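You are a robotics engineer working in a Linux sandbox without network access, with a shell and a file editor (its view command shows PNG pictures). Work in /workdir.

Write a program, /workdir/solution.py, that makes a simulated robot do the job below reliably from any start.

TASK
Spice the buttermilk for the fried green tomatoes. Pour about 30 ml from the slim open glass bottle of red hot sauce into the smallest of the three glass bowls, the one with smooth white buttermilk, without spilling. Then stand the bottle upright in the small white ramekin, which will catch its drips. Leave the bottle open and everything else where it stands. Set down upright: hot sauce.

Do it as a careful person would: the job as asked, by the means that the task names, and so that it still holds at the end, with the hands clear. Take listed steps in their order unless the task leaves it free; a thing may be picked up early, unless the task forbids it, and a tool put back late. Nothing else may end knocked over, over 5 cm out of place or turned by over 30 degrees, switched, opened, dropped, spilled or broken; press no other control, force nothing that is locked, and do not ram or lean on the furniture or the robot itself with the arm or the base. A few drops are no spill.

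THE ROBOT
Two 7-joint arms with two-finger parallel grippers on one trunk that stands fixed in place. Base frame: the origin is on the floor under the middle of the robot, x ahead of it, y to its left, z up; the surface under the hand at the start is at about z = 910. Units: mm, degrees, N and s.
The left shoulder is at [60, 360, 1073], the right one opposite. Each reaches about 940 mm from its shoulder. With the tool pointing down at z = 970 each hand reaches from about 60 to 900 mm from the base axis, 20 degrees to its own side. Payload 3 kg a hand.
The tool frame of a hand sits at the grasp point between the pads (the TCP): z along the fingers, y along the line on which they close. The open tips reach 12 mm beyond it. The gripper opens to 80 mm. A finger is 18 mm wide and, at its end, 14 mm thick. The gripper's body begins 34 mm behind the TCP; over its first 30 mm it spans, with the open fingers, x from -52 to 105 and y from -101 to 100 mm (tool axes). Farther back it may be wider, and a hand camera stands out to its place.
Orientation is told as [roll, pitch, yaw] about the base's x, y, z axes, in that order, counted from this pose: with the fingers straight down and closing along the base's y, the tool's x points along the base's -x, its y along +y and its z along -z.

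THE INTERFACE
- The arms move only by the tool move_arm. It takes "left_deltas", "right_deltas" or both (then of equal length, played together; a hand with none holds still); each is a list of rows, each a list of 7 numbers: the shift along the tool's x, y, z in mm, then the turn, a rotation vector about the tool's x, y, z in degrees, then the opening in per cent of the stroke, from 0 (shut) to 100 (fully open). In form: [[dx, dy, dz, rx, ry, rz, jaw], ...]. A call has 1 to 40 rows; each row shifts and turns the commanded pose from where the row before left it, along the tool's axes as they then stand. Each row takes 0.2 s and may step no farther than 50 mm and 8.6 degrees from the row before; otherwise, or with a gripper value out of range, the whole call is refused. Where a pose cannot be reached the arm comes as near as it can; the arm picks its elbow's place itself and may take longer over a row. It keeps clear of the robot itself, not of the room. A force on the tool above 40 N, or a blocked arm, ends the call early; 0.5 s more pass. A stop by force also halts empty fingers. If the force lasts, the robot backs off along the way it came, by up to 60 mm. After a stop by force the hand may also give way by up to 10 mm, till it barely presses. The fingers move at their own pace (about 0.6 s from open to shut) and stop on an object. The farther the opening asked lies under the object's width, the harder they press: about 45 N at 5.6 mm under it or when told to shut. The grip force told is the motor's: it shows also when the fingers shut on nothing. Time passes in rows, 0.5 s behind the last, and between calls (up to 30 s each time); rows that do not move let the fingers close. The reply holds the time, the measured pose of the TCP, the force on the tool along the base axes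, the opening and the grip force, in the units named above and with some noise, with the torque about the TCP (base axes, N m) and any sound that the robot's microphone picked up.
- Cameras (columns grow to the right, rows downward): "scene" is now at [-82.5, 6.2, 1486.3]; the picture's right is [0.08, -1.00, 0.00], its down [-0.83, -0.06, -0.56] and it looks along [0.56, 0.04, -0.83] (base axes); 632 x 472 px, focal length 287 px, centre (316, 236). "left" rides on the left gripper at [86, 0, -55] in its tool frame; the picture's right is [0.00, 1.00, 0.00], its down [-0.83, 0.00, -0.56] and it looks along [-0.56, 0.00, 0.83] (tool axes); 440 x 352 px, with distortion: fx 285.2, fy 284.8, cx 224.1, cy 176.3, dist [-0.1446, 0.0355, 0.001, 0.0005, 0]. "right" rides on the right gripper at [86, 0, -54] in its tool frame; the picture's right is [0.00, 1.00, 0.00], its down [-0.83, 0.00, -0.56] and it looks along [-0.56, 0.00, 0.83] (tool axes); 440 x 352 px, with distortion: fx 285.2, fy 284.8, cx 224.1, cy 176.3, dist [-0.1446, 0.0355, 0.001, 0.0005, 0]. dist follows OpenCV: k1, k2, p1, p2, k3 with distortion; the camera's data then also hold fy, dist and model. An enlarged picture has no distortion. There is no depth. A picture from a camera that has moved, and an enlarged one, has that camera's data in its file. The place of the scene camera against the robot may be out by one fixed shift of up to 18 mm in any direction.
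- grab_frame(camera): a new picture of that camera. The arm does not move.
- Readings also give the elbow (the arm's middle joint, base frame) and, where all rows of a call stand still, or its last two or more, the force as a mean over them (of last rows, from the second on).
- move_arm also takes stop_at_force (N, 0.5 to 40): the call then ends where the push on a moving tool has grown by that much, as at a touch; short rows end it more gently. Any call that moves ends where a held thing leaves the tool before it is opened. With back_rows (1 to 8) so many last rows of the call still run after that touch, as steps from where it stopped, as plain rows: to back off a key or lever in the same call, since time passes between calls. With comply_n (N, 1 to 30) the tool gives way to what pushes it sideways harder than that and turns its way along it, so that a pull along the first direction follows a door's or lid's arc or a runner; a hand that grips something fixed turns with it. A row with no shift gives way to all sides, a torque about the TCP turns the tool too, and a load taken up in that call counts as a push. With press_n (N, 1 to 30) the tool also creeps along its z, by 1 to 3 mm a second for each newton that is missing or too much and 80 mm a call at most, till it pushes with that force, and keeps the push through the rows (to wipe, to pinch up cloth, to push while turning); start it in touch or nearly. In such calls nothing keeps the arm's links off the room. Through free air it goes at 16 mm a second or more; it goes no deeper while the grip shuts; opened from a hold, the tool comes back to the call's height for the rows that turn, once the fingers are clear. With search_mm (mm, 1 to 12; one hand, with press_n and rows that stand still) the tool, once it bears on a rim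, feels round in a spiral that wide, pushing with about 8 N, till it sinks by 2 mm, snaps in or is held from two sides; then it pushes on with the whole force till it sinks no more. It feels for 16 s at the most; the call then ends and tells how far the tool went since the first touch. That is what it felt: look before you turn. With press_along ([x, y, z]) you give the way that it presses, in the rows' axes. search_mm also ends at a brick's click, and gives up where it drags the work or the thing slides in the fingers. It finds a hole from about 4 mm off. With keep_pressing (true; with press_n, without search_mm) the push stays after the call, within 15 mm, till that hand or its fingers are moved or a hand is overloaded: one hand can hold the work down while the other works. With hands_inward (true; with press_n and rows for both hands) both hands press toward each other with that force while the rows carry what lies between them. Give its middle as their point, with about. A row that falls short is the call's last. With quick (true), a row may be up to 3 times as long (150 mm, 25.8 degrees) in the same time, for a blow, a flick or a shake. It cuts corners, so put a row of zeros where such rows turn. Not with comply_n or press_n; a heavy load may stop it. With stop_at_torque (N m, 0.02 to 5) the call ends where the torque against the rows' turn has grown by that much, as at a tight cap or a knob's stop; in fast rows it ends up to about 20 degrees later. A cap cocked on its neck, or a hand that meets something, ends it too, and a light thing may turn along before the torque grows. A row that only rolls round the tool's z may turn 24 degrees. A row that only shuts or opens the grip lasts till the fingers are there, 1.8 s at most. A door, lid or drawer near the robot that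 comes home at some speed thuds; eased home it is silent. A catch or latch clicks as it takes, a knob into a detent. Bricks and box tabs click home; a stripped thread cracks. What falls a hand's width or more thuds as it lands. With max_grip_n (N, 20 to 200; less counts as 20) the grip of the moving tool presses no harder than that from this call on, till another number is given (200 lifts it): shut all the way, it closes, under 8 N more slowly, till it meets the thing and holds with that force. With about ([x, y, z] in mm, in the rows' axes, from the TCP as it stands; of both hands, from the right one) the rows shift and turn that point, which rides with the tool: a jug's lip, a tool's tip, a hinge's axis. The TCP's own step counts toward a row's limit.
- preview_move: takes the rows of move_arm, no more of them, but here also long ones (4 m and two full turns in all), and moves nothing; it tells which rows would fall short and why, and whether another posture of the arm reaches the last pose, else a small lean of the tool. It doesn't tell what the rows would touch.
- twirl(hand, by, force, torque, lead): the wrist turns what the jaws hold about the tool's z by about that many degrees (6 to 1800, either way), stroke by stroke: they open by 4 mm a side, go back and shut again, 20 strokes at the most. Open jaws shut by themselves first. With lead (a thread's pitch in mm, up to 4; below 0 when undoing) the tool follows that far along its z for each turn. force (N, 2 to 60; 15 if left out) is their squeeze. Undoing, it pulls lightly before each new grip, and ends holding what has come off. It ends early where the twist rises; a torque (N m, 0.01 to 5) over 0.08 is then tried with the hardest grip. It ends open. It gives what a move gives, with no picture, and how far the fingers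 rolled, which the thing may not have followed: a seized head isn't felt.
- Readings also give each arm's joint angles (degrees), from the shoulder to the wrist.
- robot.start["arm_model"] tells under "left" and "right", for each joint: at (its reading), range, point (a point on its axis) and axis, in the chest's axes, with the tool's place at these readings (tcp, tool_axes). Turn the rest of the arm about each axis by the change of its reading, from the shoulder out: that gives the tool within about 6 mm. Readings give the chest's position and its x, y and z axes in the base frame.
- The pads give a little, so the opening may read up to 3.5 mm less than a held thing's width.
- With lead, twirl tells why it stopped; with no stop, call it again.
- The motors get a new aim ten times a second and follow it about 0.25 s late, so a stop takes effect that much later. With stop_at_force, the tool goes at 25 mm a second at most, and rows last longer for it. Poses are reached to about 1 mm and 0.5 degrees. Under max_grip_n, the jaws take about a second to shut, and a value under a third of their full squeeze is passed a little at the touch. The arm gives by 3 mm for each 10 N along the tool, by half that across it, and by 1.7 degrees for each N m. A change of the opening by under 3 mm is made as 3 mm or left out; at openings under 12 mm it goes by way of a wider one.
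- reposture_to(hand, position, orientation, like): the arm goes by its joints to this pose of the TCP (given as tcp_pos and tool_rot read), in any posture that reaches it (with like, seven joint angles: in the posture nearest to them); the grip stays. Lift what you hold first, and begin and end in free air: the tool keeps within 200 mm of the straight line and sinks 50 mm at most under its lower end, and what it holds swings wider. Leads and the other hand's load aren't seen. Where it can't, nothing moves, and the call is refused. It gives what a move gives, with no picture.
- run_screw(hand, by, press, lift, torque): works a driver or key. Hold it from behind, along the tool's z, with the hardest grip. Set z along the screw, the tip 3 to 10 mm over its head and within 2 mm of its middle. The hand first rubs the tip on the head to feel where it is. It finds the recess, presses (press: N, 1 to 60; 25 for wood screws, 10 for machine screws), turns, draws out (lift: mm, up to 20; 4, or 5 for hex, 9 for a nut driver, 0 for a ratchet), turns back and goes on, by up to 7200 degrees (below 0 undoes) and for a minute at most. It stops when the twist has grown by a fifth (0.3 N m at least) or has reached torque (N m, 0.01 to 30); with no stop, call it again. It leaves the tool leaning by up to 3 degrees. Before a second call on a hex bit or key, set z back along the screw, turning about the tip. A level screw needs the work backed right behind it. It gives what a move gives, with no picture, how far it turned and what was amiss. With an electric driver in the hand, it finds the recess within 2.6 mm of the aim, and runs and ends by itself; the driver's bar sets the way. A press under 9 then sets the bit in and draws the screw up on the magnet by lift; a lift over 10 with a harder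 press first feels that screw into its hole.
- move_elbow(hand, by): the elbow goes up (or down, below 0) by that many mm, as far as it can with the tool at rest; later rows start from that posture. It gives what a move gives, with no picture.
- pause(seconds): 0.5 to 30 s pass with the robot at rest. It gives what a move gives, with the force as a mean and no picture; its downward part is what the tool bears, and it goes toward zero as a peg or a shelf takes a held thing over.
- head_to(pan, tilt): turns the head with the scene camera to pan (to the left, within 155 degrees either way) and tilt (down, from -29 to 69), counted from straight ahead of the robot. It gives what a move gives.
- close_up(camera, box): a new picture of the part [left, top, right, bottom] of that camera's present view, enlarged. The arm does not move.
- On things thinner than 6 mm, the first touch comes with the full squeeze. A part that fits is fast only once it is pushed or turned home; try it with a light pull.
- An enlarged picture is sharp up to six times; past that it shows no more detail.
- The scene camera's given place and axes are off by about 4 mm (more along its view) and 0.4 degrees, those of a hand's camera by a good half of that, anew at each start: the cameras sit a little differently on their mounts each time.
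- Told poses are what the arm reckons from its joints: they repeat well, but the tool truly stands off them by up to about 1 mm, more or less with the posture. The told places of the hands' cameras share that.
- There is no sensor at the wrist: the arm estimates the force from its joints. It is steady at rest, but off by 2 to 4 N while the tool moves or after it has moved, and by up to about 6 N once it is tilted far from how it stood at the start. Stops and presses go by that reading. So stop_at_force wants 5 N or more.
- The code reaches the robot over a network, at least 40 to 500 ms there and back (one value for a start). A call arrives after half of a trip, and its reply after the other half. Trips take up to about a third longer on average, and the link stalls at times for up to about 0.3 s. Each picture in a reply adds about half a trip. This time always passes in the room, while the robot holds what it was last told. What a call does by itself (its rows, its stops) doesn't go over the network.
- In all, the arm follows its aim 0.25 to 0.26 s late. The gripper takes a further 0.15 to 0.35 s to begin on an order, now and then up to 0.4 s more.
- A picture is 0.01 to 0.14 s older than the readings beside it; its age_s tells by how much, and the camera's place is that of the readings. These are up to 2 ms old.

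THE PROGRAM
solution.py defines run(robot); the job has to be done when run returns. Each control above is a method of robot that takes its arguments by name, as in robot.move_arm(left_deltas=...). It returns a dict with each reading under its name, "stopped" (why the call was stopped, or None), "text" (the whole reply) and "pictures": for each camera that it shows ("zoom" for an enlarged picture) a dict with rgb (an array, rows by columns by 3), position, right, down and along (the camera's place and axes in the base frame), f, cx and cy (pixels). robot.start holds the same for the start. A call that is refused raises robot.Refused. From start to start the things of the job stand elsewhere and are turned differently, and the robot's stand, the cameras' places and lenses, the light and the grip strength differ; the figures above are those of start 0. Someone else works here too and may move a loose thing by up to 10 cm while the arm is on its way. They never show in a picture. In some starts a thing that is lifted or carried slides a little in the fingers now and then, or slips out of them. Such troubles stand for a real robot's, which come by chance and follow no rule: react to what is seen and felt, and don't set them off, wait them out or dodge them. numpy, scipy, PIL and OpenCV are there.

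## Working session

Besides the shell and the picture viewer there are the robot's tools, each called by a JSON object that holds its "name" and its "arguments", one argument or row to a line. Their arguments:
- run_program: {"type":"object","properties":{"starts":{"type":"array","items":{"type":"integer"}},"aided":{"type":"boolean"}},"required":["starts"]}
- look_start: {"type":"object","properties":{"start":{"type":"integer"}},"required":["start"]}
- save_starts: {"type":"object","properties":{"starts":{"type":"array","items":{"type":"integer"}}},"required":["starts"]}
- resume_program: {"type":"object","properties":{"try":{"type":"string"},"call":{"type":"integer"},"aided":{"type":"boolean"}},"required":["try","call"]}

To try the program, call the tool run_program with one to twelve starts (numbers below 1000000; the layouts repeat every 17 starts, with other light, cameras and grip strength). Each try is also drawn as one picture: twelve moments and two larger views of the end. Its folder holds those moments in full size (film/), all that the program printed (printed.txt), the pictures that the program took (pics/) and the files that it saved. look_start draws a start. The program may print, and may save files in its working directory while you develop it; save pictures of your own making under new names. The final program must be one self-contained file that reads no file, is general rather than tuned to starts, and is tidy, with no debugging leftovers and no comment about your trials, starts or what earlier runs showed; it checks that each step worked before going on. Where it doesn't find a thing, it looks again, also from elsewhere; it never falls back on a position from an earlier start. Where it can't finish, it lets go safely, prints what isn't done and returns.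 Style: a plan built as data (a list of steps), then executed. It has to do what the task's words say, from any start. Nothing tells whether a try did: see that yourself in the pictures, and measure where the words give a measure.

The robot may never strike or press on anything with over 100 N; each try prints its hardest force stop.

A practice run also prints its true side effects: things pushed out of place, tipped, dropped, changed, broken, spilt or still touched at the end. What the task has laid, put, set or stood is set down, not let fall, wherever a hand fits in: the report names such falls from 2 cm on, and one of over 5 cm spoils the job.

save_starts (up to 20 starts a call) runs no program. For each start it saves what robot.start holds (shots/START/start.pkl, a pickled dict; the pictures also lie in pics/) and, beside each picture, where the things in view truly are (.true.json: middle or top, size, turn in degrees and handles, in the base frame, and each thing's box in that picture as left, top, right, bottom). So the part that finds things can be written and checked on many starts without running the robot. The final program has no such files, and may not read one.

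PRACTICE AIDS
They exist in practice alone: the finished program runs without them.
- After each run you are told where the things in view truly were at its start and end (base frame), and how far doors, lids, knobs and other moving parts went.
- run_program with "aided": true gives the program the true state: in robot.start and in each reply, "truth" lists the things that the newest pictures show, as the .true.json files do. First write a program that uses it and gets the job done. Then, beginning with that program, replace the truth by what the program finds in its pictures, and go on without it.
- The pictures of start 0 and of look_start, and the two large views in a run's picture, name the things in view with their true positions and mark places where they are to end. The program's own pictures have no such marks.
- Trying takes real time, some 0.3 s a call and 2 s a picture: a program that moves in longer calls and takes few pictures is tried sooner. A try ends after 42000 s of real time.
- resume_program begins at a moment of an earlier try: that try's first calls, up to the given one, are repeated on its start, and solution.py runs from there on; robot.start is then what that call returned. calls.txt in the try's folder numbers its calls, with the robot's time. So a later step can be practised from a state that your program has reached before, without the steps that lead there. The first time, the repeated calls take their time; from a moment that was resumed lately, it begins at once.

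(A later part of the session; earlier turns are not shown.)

{"name": "run_program", "arguments": {
  "starts": [2042,3519,4711,5863,7008,8294,19377,23456,60311,148822,407153,925674]
}}

```text
start 2042: the program ran to its end; ended at 101 s after 89 calls; force stops 0; side effects: none; picture: runs/021_start2042/film.png
truly, at the start (base frame, mm): hot sauce bottle middle [282.0, 175.0, 995.0], turned 128.0 degrees; buttermilk bowl middle [378.0, 71.0, 949.0], turned 90.0 degrees; sauce bowl middle [285.0, -94.0, 933.0], turned 94.0 degrees; flour bowl middle [490.0, -150.0, 963.0], turned 90.0 degrees; salt jar cap middle [292.0, -305.0, 969.0], turned 102.0 degrees; teaspoon middle [665.0, -70.0, 917.0], turned 176.0 degrees; crumb bowl middle [379.0, 266.0, 956.0], turned 90.0 degrees; hot sauce cap middle [280.0, -210.0, 917.0], turned 90.0 degrees; green tomato slice middle [547.0, 57.0, 920.0], turned -129.0 degrees; whisk middle [550.0, -325.0, 937.0], turned 180.0 degrees; dial thermometer middle [307.0, 559.0, 1029.0], turned -11.0 degrees; green tomato slice middle [544.0, 290.0, 920.0], turned 90.0 degrees; salt jar middle [292.0, -305.0, 942.0], turned 102.0 degrees; green tomato slice middle [534.0, 215.0, 921.0], turned 137.0 degrees; dredging fork middle [695.0, -200.0, 921.0], turned 94.0 degrees; green tomato slice middle [537.0, 143.0, 920.0], turned -176.0 degrees
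truly, at the end (base frame, mm): hot sauce bottle middle [284.0, -95.0, 1003.0], turned 93.0 degrees; buttermilk bowl middle [378.0, 71.0, 949.0], turned 90.0 degrees; sauce bowl middle [285.0, -94.0, 933.0], turned 94.0 degrees; hot sauce cap middle [280.0, -210.0, 917.0], turned 90.0 degrees; salt jar cap middle [292.0, -305.0, 969.0], turned 102.0 degrees; salt jar middle [292.0, -305.0, 942.0], turned 102.0 degrees; flour bowl middle [490.0, -150.0, 963.0], turned 90.0 degrees; green tomato slice middle [547.0, 57.0, 920.0], turned -129.0 degrees
Done: about 30 ml poured, and the bottle stands in the ramekin.

start 3519: the program ran to its end; ended at 117 s after 84 calls; force stops 0; side effects: none; picture: runs/021_start3519/film.png
truly, at the start (base frame, mm): hot sauce bottle middle [332.0, 125.0, 995.0], turned 128.0 degrees; buttermilk bowl middle [428.0, 21.0, 949.0], turned 90.0 degrees; sauce bowl middle [343.0, -153.0, 933.0], turned 134.0 degrees; crumb bowl middle [429.0, 216.0, 956.0], turned 90.0 degrees; dial thermometer middle [357.0, 509.0, 1029.0], turned -11.0 degrees; green tomato slice middle [594.0, 240.0, 920.0], turned 90.0 degrees; green tomato slice middle [584.0, 165.0, 921.0], turned 137.0 degrees; flour bowl middle [540.0, -200.0, 963.0], turned 90.0 degrees; green tomato slice middle [587.0, 93.0, 920.0], turned -176.0 degrees; green tomato slice middle [700.0, 241.0, 920.0], turned -82.0 degrees; baking tray middle [659.0, 126.0, 922.0], turned 88.0 degrees; paper towel middle [659.0, 127.0, 914.0], its own corners [[766.0, -52.0, 915.0], [776.0, 300.0, 914.0], [552.0, 306.0, 914.0], [542.0, -46.0, 914.0]], 100% lying open; green tomato slice middle [707.0, 156.0, 920.0], turned -35.0 degrees; green tomato slice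 middle [696.0, 76.0, 920.0], turned 12.0 degrees; glass lid middle [430.0, 587.0, 1093.0], turned 71.0 degrees; green tomato slice middle [597.0, 7.0, 920.0], turned -129.0 degrees
truly, at the end (base frame, mm): hot sauce bottle middle [344.0, -152.0, 1003.0], turned 96.0 degrees; buttermilk bowl middle [428.0, 21.0, 949.0], turned 90.0 degrees; sauce bowl middle [343.0, -153.0, 933.0], turned 134.0 degrees; hot sauce cap middle [330.0, -260.0, 917.0], turned 90.0 degrees; salt jar cap middle [342.0, -355.0, 969.0], turned 102.0 degrees; salt jar middle [342.0, -355.0, 942.0], turned 102.0 degrees; flour bowl middle [540.0, -200.0, 963.0], turned 90.0 degrees; green tomato slice middle [597.0, 7.0, 920.0], turned -129.0 degrees
Done: about 29 ml poured, and the bottle stands in the ramekin.

start 4711: the program ran to its end; ended at 129 s after 81 calls; force stops 0; side effects: none; picture: runs/021_start4711/film.png
truly, at the start (base frame, mm): hot sauce bottle middle [282.0, 175.0, 995.0], turned 128.0 degrees; buttermilk bowl middle [378.0, 71.0, 949.0], turned 90.0 degrees; sauce bowl middle [285.0, -94.0, 933.0], turned 94.0 degrees; crumb bowl middle [379.0, 266.0, 956.0], turned 90.0 degrees; dial thermometer middle [307.0, 559.0, 1029.0], turned -10.0 degrees; green tomato slice middle [534.0, 215.0, 921.0], turned 137.0 degrees; green tomato slice middle [544.0, 291.0, 920.0], turned 90.0 degrees; green tomato slice middle [537.0, 143.0, 920.0], turned -176.0 degrees; flour bowl middle [490.0, -150.0, 963.0], turned 90.0 degrees; baking tray middle [609.0, 176.0, 922.0], turned 88.0 degrees; paper towel middle [609.0, 177.0, 914.0], its own corners [[716.0, -2.0, 915.0], [726.0, 350.0, 914.0], [502.0, 356.0, 914.0], [492.0, 4.0, 914.0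]], 100% lying open; green tomato slice middle [650.0, 291.0, 920.0], turned -82.0 degrees; green tomato slice middle [656.0, 206.0, 920.0], turned -35.0 degrees; green tomato slice middle [547.0, 58.0, 920.0], turned -129.0 degrees; green tomato slice middle [646.0, 126.0, 920.0], turned 12.0 degrees; glass lid middle [380.0, 637.0, 1093.0], turned 71.0 degrees
truly, at the end (base frame, mm): hot sauce bottle middle [285.0, -92.0, 1003.0], turned 96.0 degrees; buttermilk bowl middle [378.0, 71.0, 949.0], turned 90.0 degrees; sauce bowl middle [285.0, -94.0, 933.0], turned 94.0 degrees; hot sauce cap middle [280.0, -210.0, 917.0], turned 90.0 degrees; salt jar cap middle [292.0, -305.0, 969.0], turned 102.0 degrees; salt jar middle [292.0, -305.0, 942.0], turned 102.0 degrees; flour bowl middle [490.0, -150.0, 963.0], turned 90.0 degrees; green tomato slice middle [547.0, 58.0, 920.0], turned -129.0 degrees
Done: about 32 ml poured, and the bottle stands in the ramekin.

start 5863: the program ran to its end; ended at 100 s after 81 calls; force stops 0; side effects: none; picture: runs/021_start5863/film.png
truly, at the start (base frame, mm): hot sauce bottle middle [282.0, 75.0, 995.0], turned 128.0 degrees; buttermilk bowl middle [378.0, -29.0, 949.0], turned 90.0 degrees; sauce bowl middle [286.0, -191.0, 933.0], turned -21.0 degrees; flour bowl middle [490.0, -250.0, 963.0], turned 90.0 degrees; green tomato slice middle [544.0, 190.0, 920.0], turned 90.0 degrees; green tomato slice middle [534.0, 115.0, 921.0], turned 137.0 degrees; green tomato slice middle [650.0, 191.0, 920.0], turned -82.0 degrees; green tomato slice middle [657.0, 106.0, 920.0], turned -35.0 degrees; baking tray middle [609.0, 76.0, 922.0], turned 88.0 degrees; paper towel middle [609.0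, 77.0, 914.0], its own corners [[716.0, -102.0, 915.0], [726.0, 250.0, 914.0], [502.0, 256.0, 914.0], [492.0, -96.0, 914.0]], 100% lying open; green tomato slice middle [537.0, 43.0, 920.0], turned -176.0 degrees; crumb bowl middle [379.0, 166.0, 956.0], turned 90.0 degrees; green tomato slice middle [646.0, 26.0, 920.0], turned 12.0 degrees; green tomato slice middle [547.0, -43.0, 920.0], turned -129.0 degrees; green tomato slice middle [656.0, -53.0, 920.0], turned 59.0 degrees; salt jar cap middle [292.0, -405.0, 969.0], turned 102.0 degrees
truly, at the end (base frame, mm): hot sauce bottle middle [282.0, -189.0, 1003.0], turned 96.0 degrees; buttermilk bowl middle [378.0, -29.0, 949.0], turned 90.0 degrees; sauce bowl middle [286.0, -191.0, 933.0], turned -21.0 degrees; hot sauce cap middle [280.0, -310.0, 917.0], turned 90.0 degrees; salt jar cap middle [292.0, -405.0, 969.0], turned 102.0 degrees; salt jar middle [292.0, -405.0, 942.0], turned 102.0 degrees; flour bowl middle [490.0, -250.0, 963.0], turned 90.0 degrees; green tomato slice middle [547.0, -43.0, 920.0], turned -129.0 degrees; crumb bowl middle [379.0, 166.0, 956.0], turned 90.0 degrees
Done: about 33 ml poured, and the bottle stands in the ramekin.

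start 7008: the program ran to its end; ended at 138 s after 81 calls; force stops 0; side effects: none; picture: runs/021_start7008/film.png
truly, at the start (base frame, mm): hot sauce bottle middle [382.0, 75.0, 995.0], turned 128.0 degrees; buttermilk bowl middle [478.0, -29.0, 949.0], turned 90.0 degrees; sauce bowl middle [405.0, -226.0, 933.0], turned -81.0 degrees; salt jar cap middle [392.0, -405.0, 969.0], turned 102.0 degrees; crumb bowl middle [479.0, 166.0, 956.0], turned 90.0 degrees; flour bowl middle [590.0, -250.0, 963.0], turned 90.0 degrees; hot sauce cap middle [380.0, -310.0, 917.0], turned 90.0 degrees; salt jar middle [392.0, -405.0, 942.0], turned 102.0 degrees; green tomato slice middle [634.0, 115.0, 921.0], turned 137.0 degrees; dial thermometer middle [407.0, 459.0, 1029.0], turned -11.0 degrees; green tomato slice middle [637.0, 43.0, 920.0], turned -176.0 degrees; green tomato slice middle [644.0, 190.0, 920.0], turned 90.0 degrees; green tomato slice middle [647.0, -43.0, 920.0], turned -129.0 degrees; baking tray middle [709.0, 76.0, 922.0], turned 88.0 degrees; paper towel middle [709.0, 77.0, 914.0], its own corners [[816.0, -102.0, 915.0], [826.0, 250.0, 914.0], [602.0, 256.0, 914.0], [592.0, -96.0, 914.0]], 100% lying open; whisk middle [650.0, -425.0, 937.0], turned 180.0 degrees
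truly, at the end (base frame, mm): hot sauce bottle middle [401.0, -224.0, 1003.0], turned 96.0 degrees; buttermilk bowl middle [478.0, -29.0, 949.0], turned 90.0 degrees; sauce bowl middle [405.0, -226.0, 933.0], turned -81.0 degrees; hot sauce cap middle [380.0, -310.0, 917.0], turned 90.0 degrees; salt jar cap middle [392.0, -405.0, 969.0], turned 102.0 degrees; salt jar middle [392.0, -405.0, 942.0], turned 102.0 degrees; flour bowl middle [590.0, -250.0, 963.0], turned 90.0 degrees; green tomato slice middle [647.0, -43.0, 920.0], turned -129.0 degrees
Done: about 29 ml poured, and the bottle stands in the ramekin.

start 8294: the program ran to its end; ended at 106 s after 81 calls; force stops 0; side effects: none; picture: runs/021_start8294/film.png
truly, at the start (base frame, mm): hot sauce bottle middle [282.0, 75.0, 995.0], turned 128.0 degrees; buttermilk bowl middle [378.0, -29.0, 949.0], turned 90.0 degrees; sauce bowl middle [286.0, -191.0, 933.0], turned -21.0 degrees; whisk middle [550.0, -425.0, 937.0], turned 180.0 degrees; crumb bowl middle [379.0, 166.0, 956.0], turned 90.0 degrees; flour bowl middle [490.0, -250.0, 963.0], turned 90.0 degrees; green tomato slice middle [534.0, 115.0, 921.0], turned 137.0 degrees; green tomato slice middle [537.0, 43.0, 920.0], turned -176.0 degrees; green tomato slice middle [544.0, 190.0, 920.0], turned 90.0 degrees; salt jar cap middle [292.0, -405.0, 969.0], turned 102.0 degrees; baking tray middle [609.0, 76.0, 922.0], turned 88.0 degrees; paper towel middle [609.0, 77.0, 914.0], its own corners [[716.0, -102.0, 915.0], [726.0, 250.0, 914.0], [502.0, 256.0, 914.0], [492.0, -96.0, 914.0]], 100% lying open; green tomato slice middle [547.0, -43.0, 920.0], turned -129.0 degrees; green tomato slice middle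 [657.0, 106.0, 920.0], turned -35.0 degrees; dredging fork middle [695.0, -300.0, 921.0], turned 94.0 degrees; dial thermometer middle [307.0, 459.0, 1029.0], turned -11.0 degrees
truly, at the end (base frame, mm): hot sauce bottle middle [282.0, -190.0, 1003.0], turned 98.0 degrees; buttermilk bowl middle [378.0, -30.0, 949.0], turned 90.0 degrees; sauce bowl middle [286.0, -191.0, 933.0], turned -21.0 degrees; hot sauce cap middle [280.0, -310.0, 917.0], turned 90.0 degrees; salt jar cap middle [292.0, -405.0, 969.0], turned 102.0 degrees; salt jar middle [292.0, -405.0, 942.0], turned 102.0 degrees; flour bowl middle [490.0, -250.0, 963.0], turned 90.0 degrees; green tomato slice middle [547.0, -43.0, 920.0], turned -129.0 degrees; crumb bowl middle [379.0, 166.0, 956.0], turned 90.0 degrees
Done: about 28 ml poured, and the bottle stands in the ramekin.

start 19377: the program ran to its end; ended at 117 s after 81 calls; force stops 0; side effects: none; picture: runs/021_start19377/film.png
truly, at the start (base frame, mm): hot sauce bottle middle [332.0, 175.0, 995.0], turned 128.0 degrees; buttermilk bowl middle [428.0, 71.0, 949.0], turned 90.0 degrees; sauce bowl middle [321.0, -112.0, 933.0], turned -2.0 degrees; flour bowl middle [540.0, -150.0, 963.0], turned 90.0 degrees; salt jar cap middle [342.0, -305.0, 969.0], turned 102.0 degrees; dial thermometer middle [357.0, 559.0, 1029.0], turned -10.0 degrees; crumb bowl middle [429.0, 266.0, 956.0], turned 90.0 degrees; hot sauce cap middle [330.0, -210.0, 917.0], turned 90.0 degrees; salt jar middle [342.0, -305.0, 942.0], turned 102.0 degrees; green tomato slice middle [594.0, 291.0, 920.0], turned 90.0 degrees; green tomato slice middle [584.0, 215.0, 921.0], turned 137.0 degrees; whisk middle [600.0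, -325.0, 937.0], turned -180.0 degrees; glass lid middle [430.0, 637.0, 1093.0], turned 71.0 degrees; green tomato slice middle [597.0, 58.0, 920.0], turned -129.0 degrees; teaspoon middle [715.0, -70.0, 917.0], turned 176.0 degrees; green tomato slice middle [587.0, 143.0, 920.0], turned -176.0 degrees
truly, at the end (base frame, mm): hot sauce bottle middle [320.0, -111.0, 1003.0], turned 96.0 degrees; buttermilk bowl middle [428.0, 71.0, 949.0], turned 90.0 degrees; sauce bowl middle [321.0, -112.0, 933.0], turned -2.0 degrees; hot sauce cap middle [330.0, -210.0, 917.0], turned 90.0 degrees; salt jar cap middle [342.0, -305.0, 969.0], turned 102.0 degrees; salt jar middle [342.0, -305.0, 942.0], turned 102.0 degrees; flour bowl middle [540.0, -150.0, 963.0], turned 90.0 degrees; green tomato slice middle [597.0, 58.0, 920.0], turned -129.0 degrees; teaspoon middle [715.0, -70.0, 917.0], turned 176.0 degrees
Done: about 30 ml poured, and the bottle stands in the ramekin.

start 23456: the program ran to its end; ended at 98 s after 81 calls; force stops 0; side effects: none; picture: runs/021_start23456/film.png
truly, at the start (base frame, mm): hot sauce bottle middle [382.0, 125.0, 995.0], turned 128.0 degrees; buttermilk bowl middle [478.0, 21.0, 949.0], turned 90.0 degrees; sauce bowl middle [384.0, -155.0, 933.0], turned -148.0 degrees; crumb bowl middle [479.0, 216.0, 956.0], turned 90.0 degrees; flour bowl middle [590.0, -200.0, 963.0], turned 90.0 degrees; green tomato slice middle [634.0, 165.0, 921.0], turned 137.0 degrees; green tomato slice middle [644.0, 241.0, 920.0], turned 90.0 degrees; green tomato slice middle [637.0, 93.0, 920.0], turned -176.0 degrees; baking tray middle [709.0, 126.0, 922.0], turned 88.0 degrees; paper towel middle [709.0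, 127.0, 914.0], its own corners [[816.0, -52.0, 915.0], [826.0, 300.0, 914.0], [602.0, 306.0, 914.0], [592.0, -46.0, 914.0]], 100% lying open; dial thermometer middle [407.0, 509.0, 1029.0], turned -10.0 degrees; green tomato slice middle [750.0, 241.0, 920.0], turned -82.0 degrees; green tomato slice middle [757.0, 156.0, 920.0], turned -35.0 degrees; green tomato slice middle [746.0, 76.0, 920.0], turned 12.0 degrees; green tomato slice middle [647.0, 8.0, 920.0], turned -129.0 degrees; salt jar cap middle [392.0, -355.0, 969.0], turned 102.0 degrees
truly, at the end (base frame, mm): hot sauce bottle middle [385.0, -155.0, 1003.0], turned 98.0 degrees; buttermilk bowl middle [478.0, 21.0, 949.0], turned 90.0 degrees; sauce bowl middle [384.0, -155.0, 933.0], turned -148.0 degrees; hot sauce cap middle [380.0, -260.0, 917.0], turned 90.0 degrees; salt jar cap middle [392.0, -355.0, 969.0], turned 102.0 degrees; salt jar middle [392.0, -355.0, 942.0], turned 102.0 degrees; flour bowl middle [590.0, -200.0, 963.0], turned 90.0 degrees; green tomato slice middle [647.0, 8.0, 920.0], turned -129.0 degrees
Done: about 30 ml poured, and the bottle stands in the ramekin.

start 60311: the program ran to its end; ended at 198 s after 129 calls; force stops 0; side effects: none; picture: runs/021_start60311/film.png
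truly, at the start (base frame, mm): hot sauce bottle middle [332.0, 175.0, 995.0], turned 128.0 degrees; buttermilk bowl middle [428.0, 71.0, 949.0], turned 90.0 degrees; sauce bowl middle [356.0, -116.0, 933.0], turned -84.0 degrees; dial thermometer middle [357.0, 559.0, 1029.0], turned -11.0 degrees; flour bowl middle [540.0, -150.0, 963.0], turned 90.0 degrees; crumb bowl middle [429.0, 266.0, 956.0], turned 90.0 degrees; salt jar cap middle [342.0, -305.0, 969.0], turned 102.0 degrees; green tomato slice middle [594.0, 290.0, 920.0], turned 90.0 degrees; hot sauce cap middle [330.0, -210.0, 917.0], turned 90.0 degrees; glass lid middle [430.0, 637.0, 1093.0], turned 71.0 degrees; green tomato slice middle [584.0, 215.0, 921.0], turned 137.0 degrees; salt jar middle [342.0, -305.0, 942.0], turned 102.0 degrees; green tomato slice middle [587.0, 143.0, 920.0], turned -176.0 degrees; green tomato slice middle [597.0, 57.0, 920.0], turned -129.0 degrees; teaspoon middle [715.0, -70.0, 917.0], turned 176.0 degrees; electric skillet middle [432.0, 631.0, 992.0], turned 90.0 degrees
truly, at the end (base frame, mm): hot sauce bottle middle [351.0, -115.0, 1003.0], turned 96.0 degrees; buttermilk bowl middle [428.0, 71.0, 949.0], turned 90.0 degrees; sauce bowl middle [356.0, -116.0, 933.0], turned -84.0 degrees; hot sauce cap middle [330.0, -210.0, 917.0], turned 90.0 degrees; salt jar cap middle [342.0, -305.0, 969.0], turned 102.0 degrees; salt jar middle [342.0, -305.0, 942.0], turned 102.0 degrees; flour bowl middle [540.0, -150.0, 963.0], turned 90.0 degrees; green tomato slice middle [597.0, 57.0, 920.0], turned -129.0 degrees
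Gripping anew: the bottle has slipped in the fingers.
Gripping anew: the bottle has slipped in the fingers.
Done: about 31 ml poured, and the bottle stands in the ramekin.

start 148822: the program ran to its end; ended at 100 s after 81 calls; force stops 0; side effects: none; picture: runs/021_start148822/film.png
truly, at the start (base frame, mm): hot sauce bottle middle [382.0, 75.0, 995.0], turned 128.0 degrees; buttermilk bowl middle [478.0, -29.0, 949.0], turned 90.0 degrees; sauce bowl middle [405.0, -226.0, 933.0], turned -81.0 degrees; salt jar cap middle [392.0, -405.0, 969.0], turned 102.0 degrees; salt jar middle [392.0, -405.0, 942.0], turned 102.0 degrees; hot sauce cap middle [380.0, -310.0, 917.0], turned 90.0 degrees; flour bowl middle [590.0, -250.0, 963.0], turned 90.0 degrees; dial thermometer middle [407.0, 459.0, 1029.0], turned -11.0 degrees; crumb bowl middle [479.0, 166.0, 956.0], turned 90.0 degrees; green tomato slice middle [644.0, 190.0, 920.0], turned 90.0 degrees; green tomato slice middle [634.0, 115.0, 921.0], turned 137.0 degrees; green tomato slice middle [637.0, 43.0, 920.0], turned -176.0 degrees; green tomato slice middle [750.0, 191.0, 920.0], turned -82.0 degrees; baking tray middle [709.0, 76.0, 922.0], turned 88.0 degrees; paper towel middle [709.0, 77.0, 914.0], its own corners [[816.0, -102.0, 915.0], [826.0, 250.0, 914.0], [602.0, 256.0, 914.0], [592.0, -96.0, 914.0]], 100% lying open; whisk middle [650.0, -425.0, 937.0], turned 180.0 degrees
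truly, at the end (base frame, mm): hot sauce bottle middle [404.0, -223.0, 1003.0], turned 96.0 degrees; buttermilk bowl middle [478.0, -29.0, 949.0], turned 90.0 degrees; sauce bowl middle [405.0, -226.0, 933.0], turned -81.0 degrees; hot sauce cap middle [380.0, -310.0, 917.0], turned 90.0 degrees; salt jar cap middle [392.0, -405.0, 969.0], turned 102.0 degrees; salt jar middle [392.0, -405.0, 942.0], turned 102.0 degrees; flour bowl middle [590.0, -250.0, 963.0], turned 90.0 degrees; green tomato slice middle [647.0, -43.0, 920.0], turned -129.0 degrees; teaspoon middle [765.0, -170.0, 917.0], turned 176.0 degrees
Done: about 32 ml poured, and the bottle stands in the ramekin.

start 407153: the program ran to its end; ended at 106 s after 81 calls; force stops 0; side effects: none; picture: runs/021_start407153/film.png
truly, at the start (base frame, mm): hot sauce bottle middle [332.0, 125.0, 995.0], turned 128.0 degrees; buttermilk bowl middle [428.0, 21.0, 949.0], turned 90.0 degrees; sauce bowl middle [327.0, -144.0, 933.0], turned 145.0 degrees; flour bowl middle [540.0, -200.0, 963.0], turned 90.0 degrees; crumb bowl middle [429.0, 216.0, 956.0], turned 90.0 degrees; whisk middle [600.0, -375.0, 937.0], turned 180.0 degrees; green tomato slice middle [594.0, 240.0, 920.0], turned 90.0 degrees; green tomato slice middle [584.0, 165.0, 921.0], turned 137.0 degrees; dial thermometer middle [357.0, 509.0, 1029.0], turned -11.0 degrees; salt jar cap middle [342.0, -355.0, 969.0], turned 102.0 degrees; green tomato slice middle [587.0, 93.0, 920.0], turned -176.0 degrees; green tomato slice middle [700.0, 241.0, 920.0], turned -82.0 degrees; baking tray middle [659.0, 126.0, 922.0], turned 88.0 degrees; paper towel middle [659.0, 127.0, 914.0], its own corners [[766.0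, -52.0, 915.0], [776.0, 300.0, 914.0], [552.0, 306.0, 914.0], [542.0, -46.0, 914.0]], 100% lying open; dredging fork middle [745.0, -250.0, 921.0], turned 94.0 degrees; green tomato slice middle [707.0, 156.0, 920.0], turned -35.0 degrees
truly, at the end (base frame, mm): hot sauce bottle middle [322.0, -142.0, 1003.0], turned 96.0 degrees; buttermilk bowl middle [428.0, 21.0, 949.0], turned 90.0 degrees; sauce bowl middle [327.0, -144.0, 933.0], turned 145.0 degrees; hot sauce cap middle [330.0, -260.0, 917.0], turned 90.0 degrees; salt jar cap middle [342.0, -355.0, 969.0], turned 102.0 degrees; salt jar middle [342.0, -355.0, 942.0], turned 102.0 degrees; flour bowl middle [540.0, -200.0, 963.0], turned 90.0 degrees; green tomato slice middle [597.0, 7.0, 920.0], turned -129.0 degrees
Done: about 29 ml poured, and the bottle stands in the ramekin.

start 925674: the program ran to its end; ended at 133 s after 96 calls; force stops 0; side effects: none; picture: runs/021_start925674/film.png
truly, at the start (base frame, mm): hot sauce bottle middle [382.0, 175.0, 995.0], turned 128.0 degrees; buttermilk bowl middle [478.0, 71.0, 949.0], turned 90.0 degrees; sauce bowl middle [399.0, -112.0, 933.0], turned 156.0 degrees; flour bowl middle [590.0, -150.0, 963.0], turned 90.0 degrees; dial thermometer middle [407.0, 559.0, 1029.0], turned -11.0 degrees; salt jar cap middle [392.0, -305.0, 969.0], turned 102.0 degrees; hot sauce cap middle [380.0, -210.0, 917.0], turned 90.0 degrees; salt jar middle [392.0, -305.0, 942.0], turned 102.0 degrees; glass lid middle [480.0, 637.0, 1093.0], turned 71.0 degrees; crumb bowl middle [479.0, 266.0, 956.0], turned 90.0 degrees; green tomato slice middle [647.0, 57.0, 920.0], turned -129.0 degrees; whisk middle [650.0, -325.0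, 937.0], turned 180.0 degrees; teaspoon middle [765.0, -70.0, 917.0], turned 176.0 degrees; electric skillet middle [482.0, 631.0, 992.0], turned 90.0 degrees; green tomato slice middle [644.0, 290.0, 920.0], turned 90.0 degrees; dredging fork middle [795.0, -200.0, 921.0], turned 94.0 degrees
truly, at the end (base frame, mm): hot sauce bottle middle [396.0, -110.0, 1003.0], turned 96.0 degrees; buttermilk bowl middle [478.0, 71.0, 949.0], turned 90.0 degrees; sauce bowl middle [399.0, -112.0, 933.0], turned 156.0 degrees; hot sauce cap middle [380.0, -210.0, 917.0], turned 90.0 degrees; salt jar cap middle [392.0, -305.0, 969.0], turned 102.0 degrees; salt jar middle [392.0, -305.0, 942.0], turned 102.0 degrees; flour bowl middle [590.0, -150.0, 963.0], turned 90.0 degrees; green tomato slice middle [647.0, 57.0, 920.0], turned -129.0 degrees
Gripping anew: the bottle has slipped in the fingers.
Done: about 28 ml poured, and the bottle stands in the ramekin.
```

```bash
cd /workdir && cmp sol.py solution.py && cmp solution.py runs/021_start2042/solution.py && echo same; ls runs/021_start2042/film | tr '\n' ' '; echo; python3 - <<'EOF'
import cv2,glob,numpy as np
ims=[]
for s in (2042,3519,4711,5863,7008,8294,19377,23456,60311,148822,407153,925674):
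    f=sorted(glob.glob(f'runs/021_start{s}/pics/*_right.png'))[-1]
    z=sorted(glob.glob(f'runs/021_start{s}/pics/*_zoom.png'))[-1]
    a=cv2.imread(f)[40:260,90:330];b=cv2.resize(cv2.imread(z),(275,220))
    im=np.hstack([a,b]);cv2.putText(im,str(s),(4,14),0,.5,(0,255,0),2);ims.append(im)
cv2.imwrite('t.png',np.vstack([np.hstack(ims[i:i+3]) for i in range(0,12,3)]))
EOF
for s in 60311 925674; do echo == $s; sed -n 18,62p runs/021_start$s/calls.txt | cut -c1-110 | tr '\n' '|'; echo; done; awk '{print $4}' runs/021_start2042/calls.txt | sort | uniq -c; awk '{print $4}' runs/021_start3519/calls.txt | sort | uniq -c
```

```text
same
00_0s.png 01_7s.png 02_14s.png 03_25s.png 04_31s.png 05_46s.png 06_51s.png 07_68s.png 08_74s.png 09_86s.png 10_93s.png 11_101s.png 
== 60311
18 20.3 s move_arm|19 20.6 s grab_frame|20 23.6 s move_arm|21 23.9 s close_up|22 25.7 s move_arm|23 29.9 s move_arm|24 34.6 s move_arm|25 35.8 s move_arm|26 37.7 s move_arm|27 39.7 s move_arm|28 39.9 s close_up|29 40.3 s close_up|30 40.7 s preview_move|31 44.0 s move_arm|32 44.2 s grab_frame|33 47.4 s move_arm|34 47.7 s grab_frame|35 50.7 s move_arm|36 51.0 s close_up|37 53.0 s move_arm|38 57.2 s move_arm|39 60.7 s move_arm|40 62.0 s move_arm|41 63.9 s move_arm|42 65.9 s move_arm|43 66.1 s close_up|44 66.5 s close_up|45 66.9 s preview_move|46 67.1 s preview_move|47 70.5 s move_arm|48 70.7 s grab_frame|49 73.8 s move_arm|50 74.1 s grab_frame|51 77.1 s move_arm|52 77.4 s close_up|53 79.3 s move_arm|54 83.4 s move_arm|55 83.7 s close_up|56 85.8 s move_arm|57 87.5 s pause|58 87.7 s close_up|59 89.8 s move_arm|60 90.1 s grab_frame|61 90.5 s close_up|62 91.7 s move_arm|
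== 925674
18 18.1 s grab_frame|19 20.9 s move_arm|20 21.1 s close_up|21 22.8 s move_arm|22 27.0 s move_arm|23 32.0 s move_arm|24 33.1 s move_arm|25 34.7 s move_arm|26 36.6 s move_arm|27 36.7 s close_up|28 36.9 s close_up|29 37.1 s preview_move|30 40.5 s move_arm|31 40.6 s grab_frame|32 43.6 s move_arm|33 43.8 s grab_frame|34 46.6 s move_arm|35 46.8 s close_up|36 49.0 s move_arm|37 53.0 s move_arm|38 53.1 s close_up|39 55.0 s move_arm|40 56.6 s pause|41 56.8 s close_up|42 58.6 s move_arm|43 58.8 s grab_frame|44 59.0 s close_up|45 60.1 s move_arm|46 60.2 s grab_frame|47 60.4 s close_up|48 62.1 s move_arm|49 62.2 s grab_frame|50 66.0 s move_arm|51 66.1 s close_up|52 74.6 s move_arm|53 78.1 s move_arm|54 78.2 s close_up|55 79.1 s move_arm|56 80.7 s pause|57 80.9 s close_up|58 82.8 s move_arm|59 82.9 s grab_frame|60 83.1 s close_up|61 84.2 s move_arm|62 84.3 s grab_frame|
     27 close_up
     16 grab_frame
      1 head_to
     33 move_arm
      4 pause
      7 preview_move
      1 reposture_to
     27 close_up
     16 grab_frame
      1 head_to
     33 move_arm
      4 pause
      2 preview_move
      1 reposture_to
```

View /workdir/t.png

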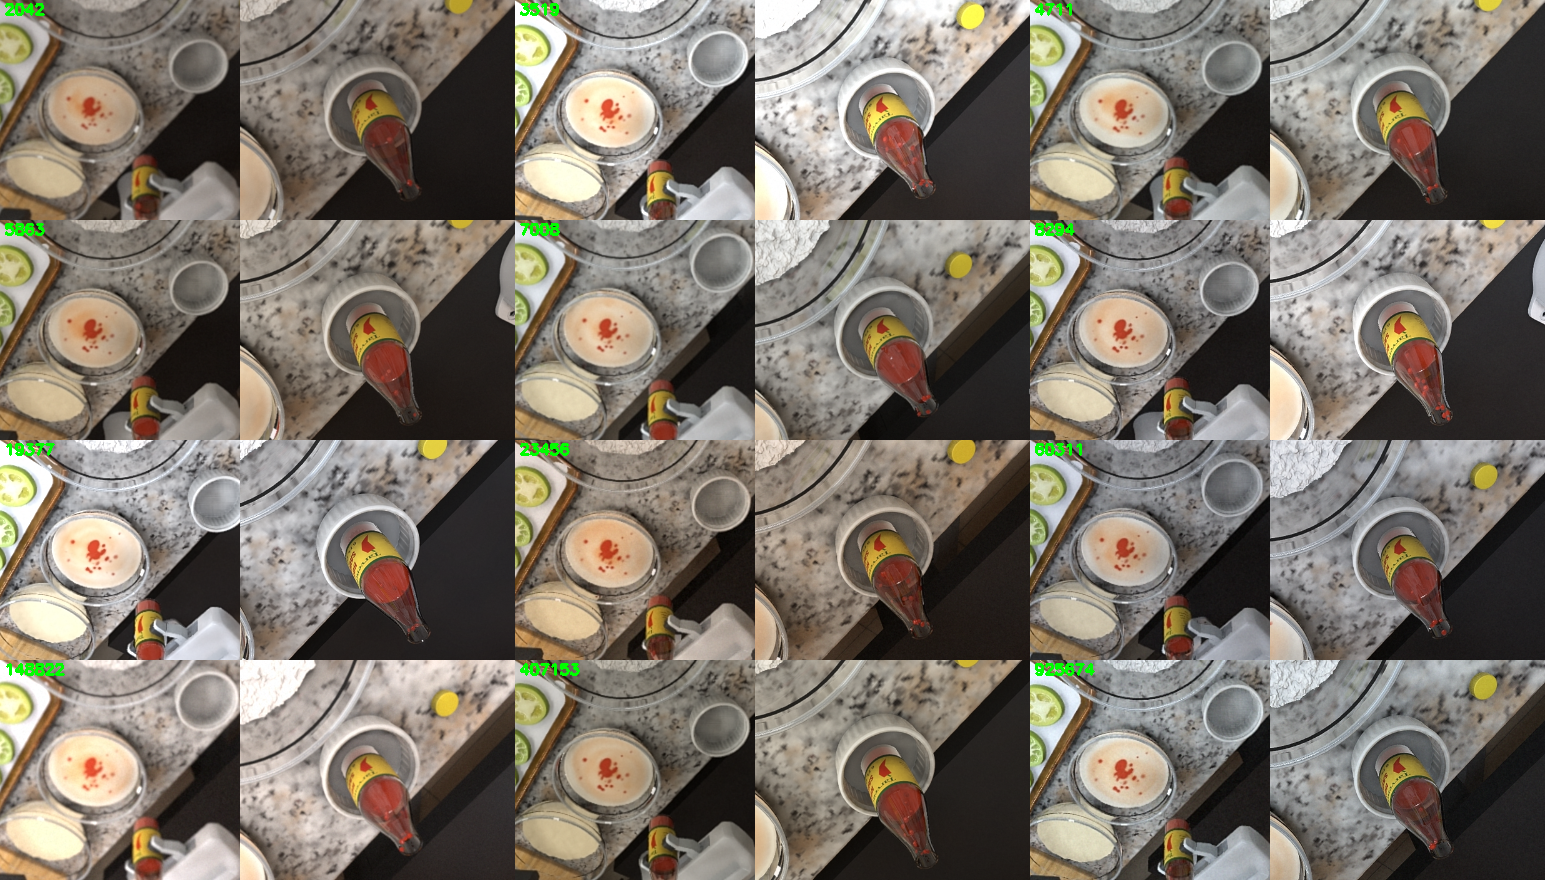

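```bash
cd /workdir && cmp solution.py sol.py && echo same && wc -l solution.py && python3 -c "import ast;ast.parse(open('solution.py').read());print('parses')" && (grep -nE "open\(|pickle|truth|\.save\(|imwrite|np\.load" solution.py || echo "no file access, no truth") && ls -d runs/021_* && ls -l --time-style=full-iso solution.py && ls -ld --time-style=full-iso runs/021_* | head -3
```

```text
same
799 solution.py
parses
no file access, no truth
runs/021_start148822
runs/021_start19377
runs/021_start2042
runs/021_start23456
runs/021_start3519
runs/021_start407153
runs/021_start4711
runs/021_start5863
runs/021_start60311
runs/021_start7008
runs/021_start8294
runs/021_start925674
-rw-r--r-- 1 agent agent 35516 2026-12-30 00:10:09.788750214 +0000 solution.py
drwxr-xr-x 4 agent agent 4096 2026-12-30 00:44:25.487787004 +0000 runs/021_start148822
drwxr-xr-x 4 agent agent 4096 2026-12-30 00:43:46.995785597 +0000 runs/021_start19377
drwxr-xr-x 4 agent agent 4096 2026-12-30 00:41:43.647781089 +0000 runs/021_start2042
```

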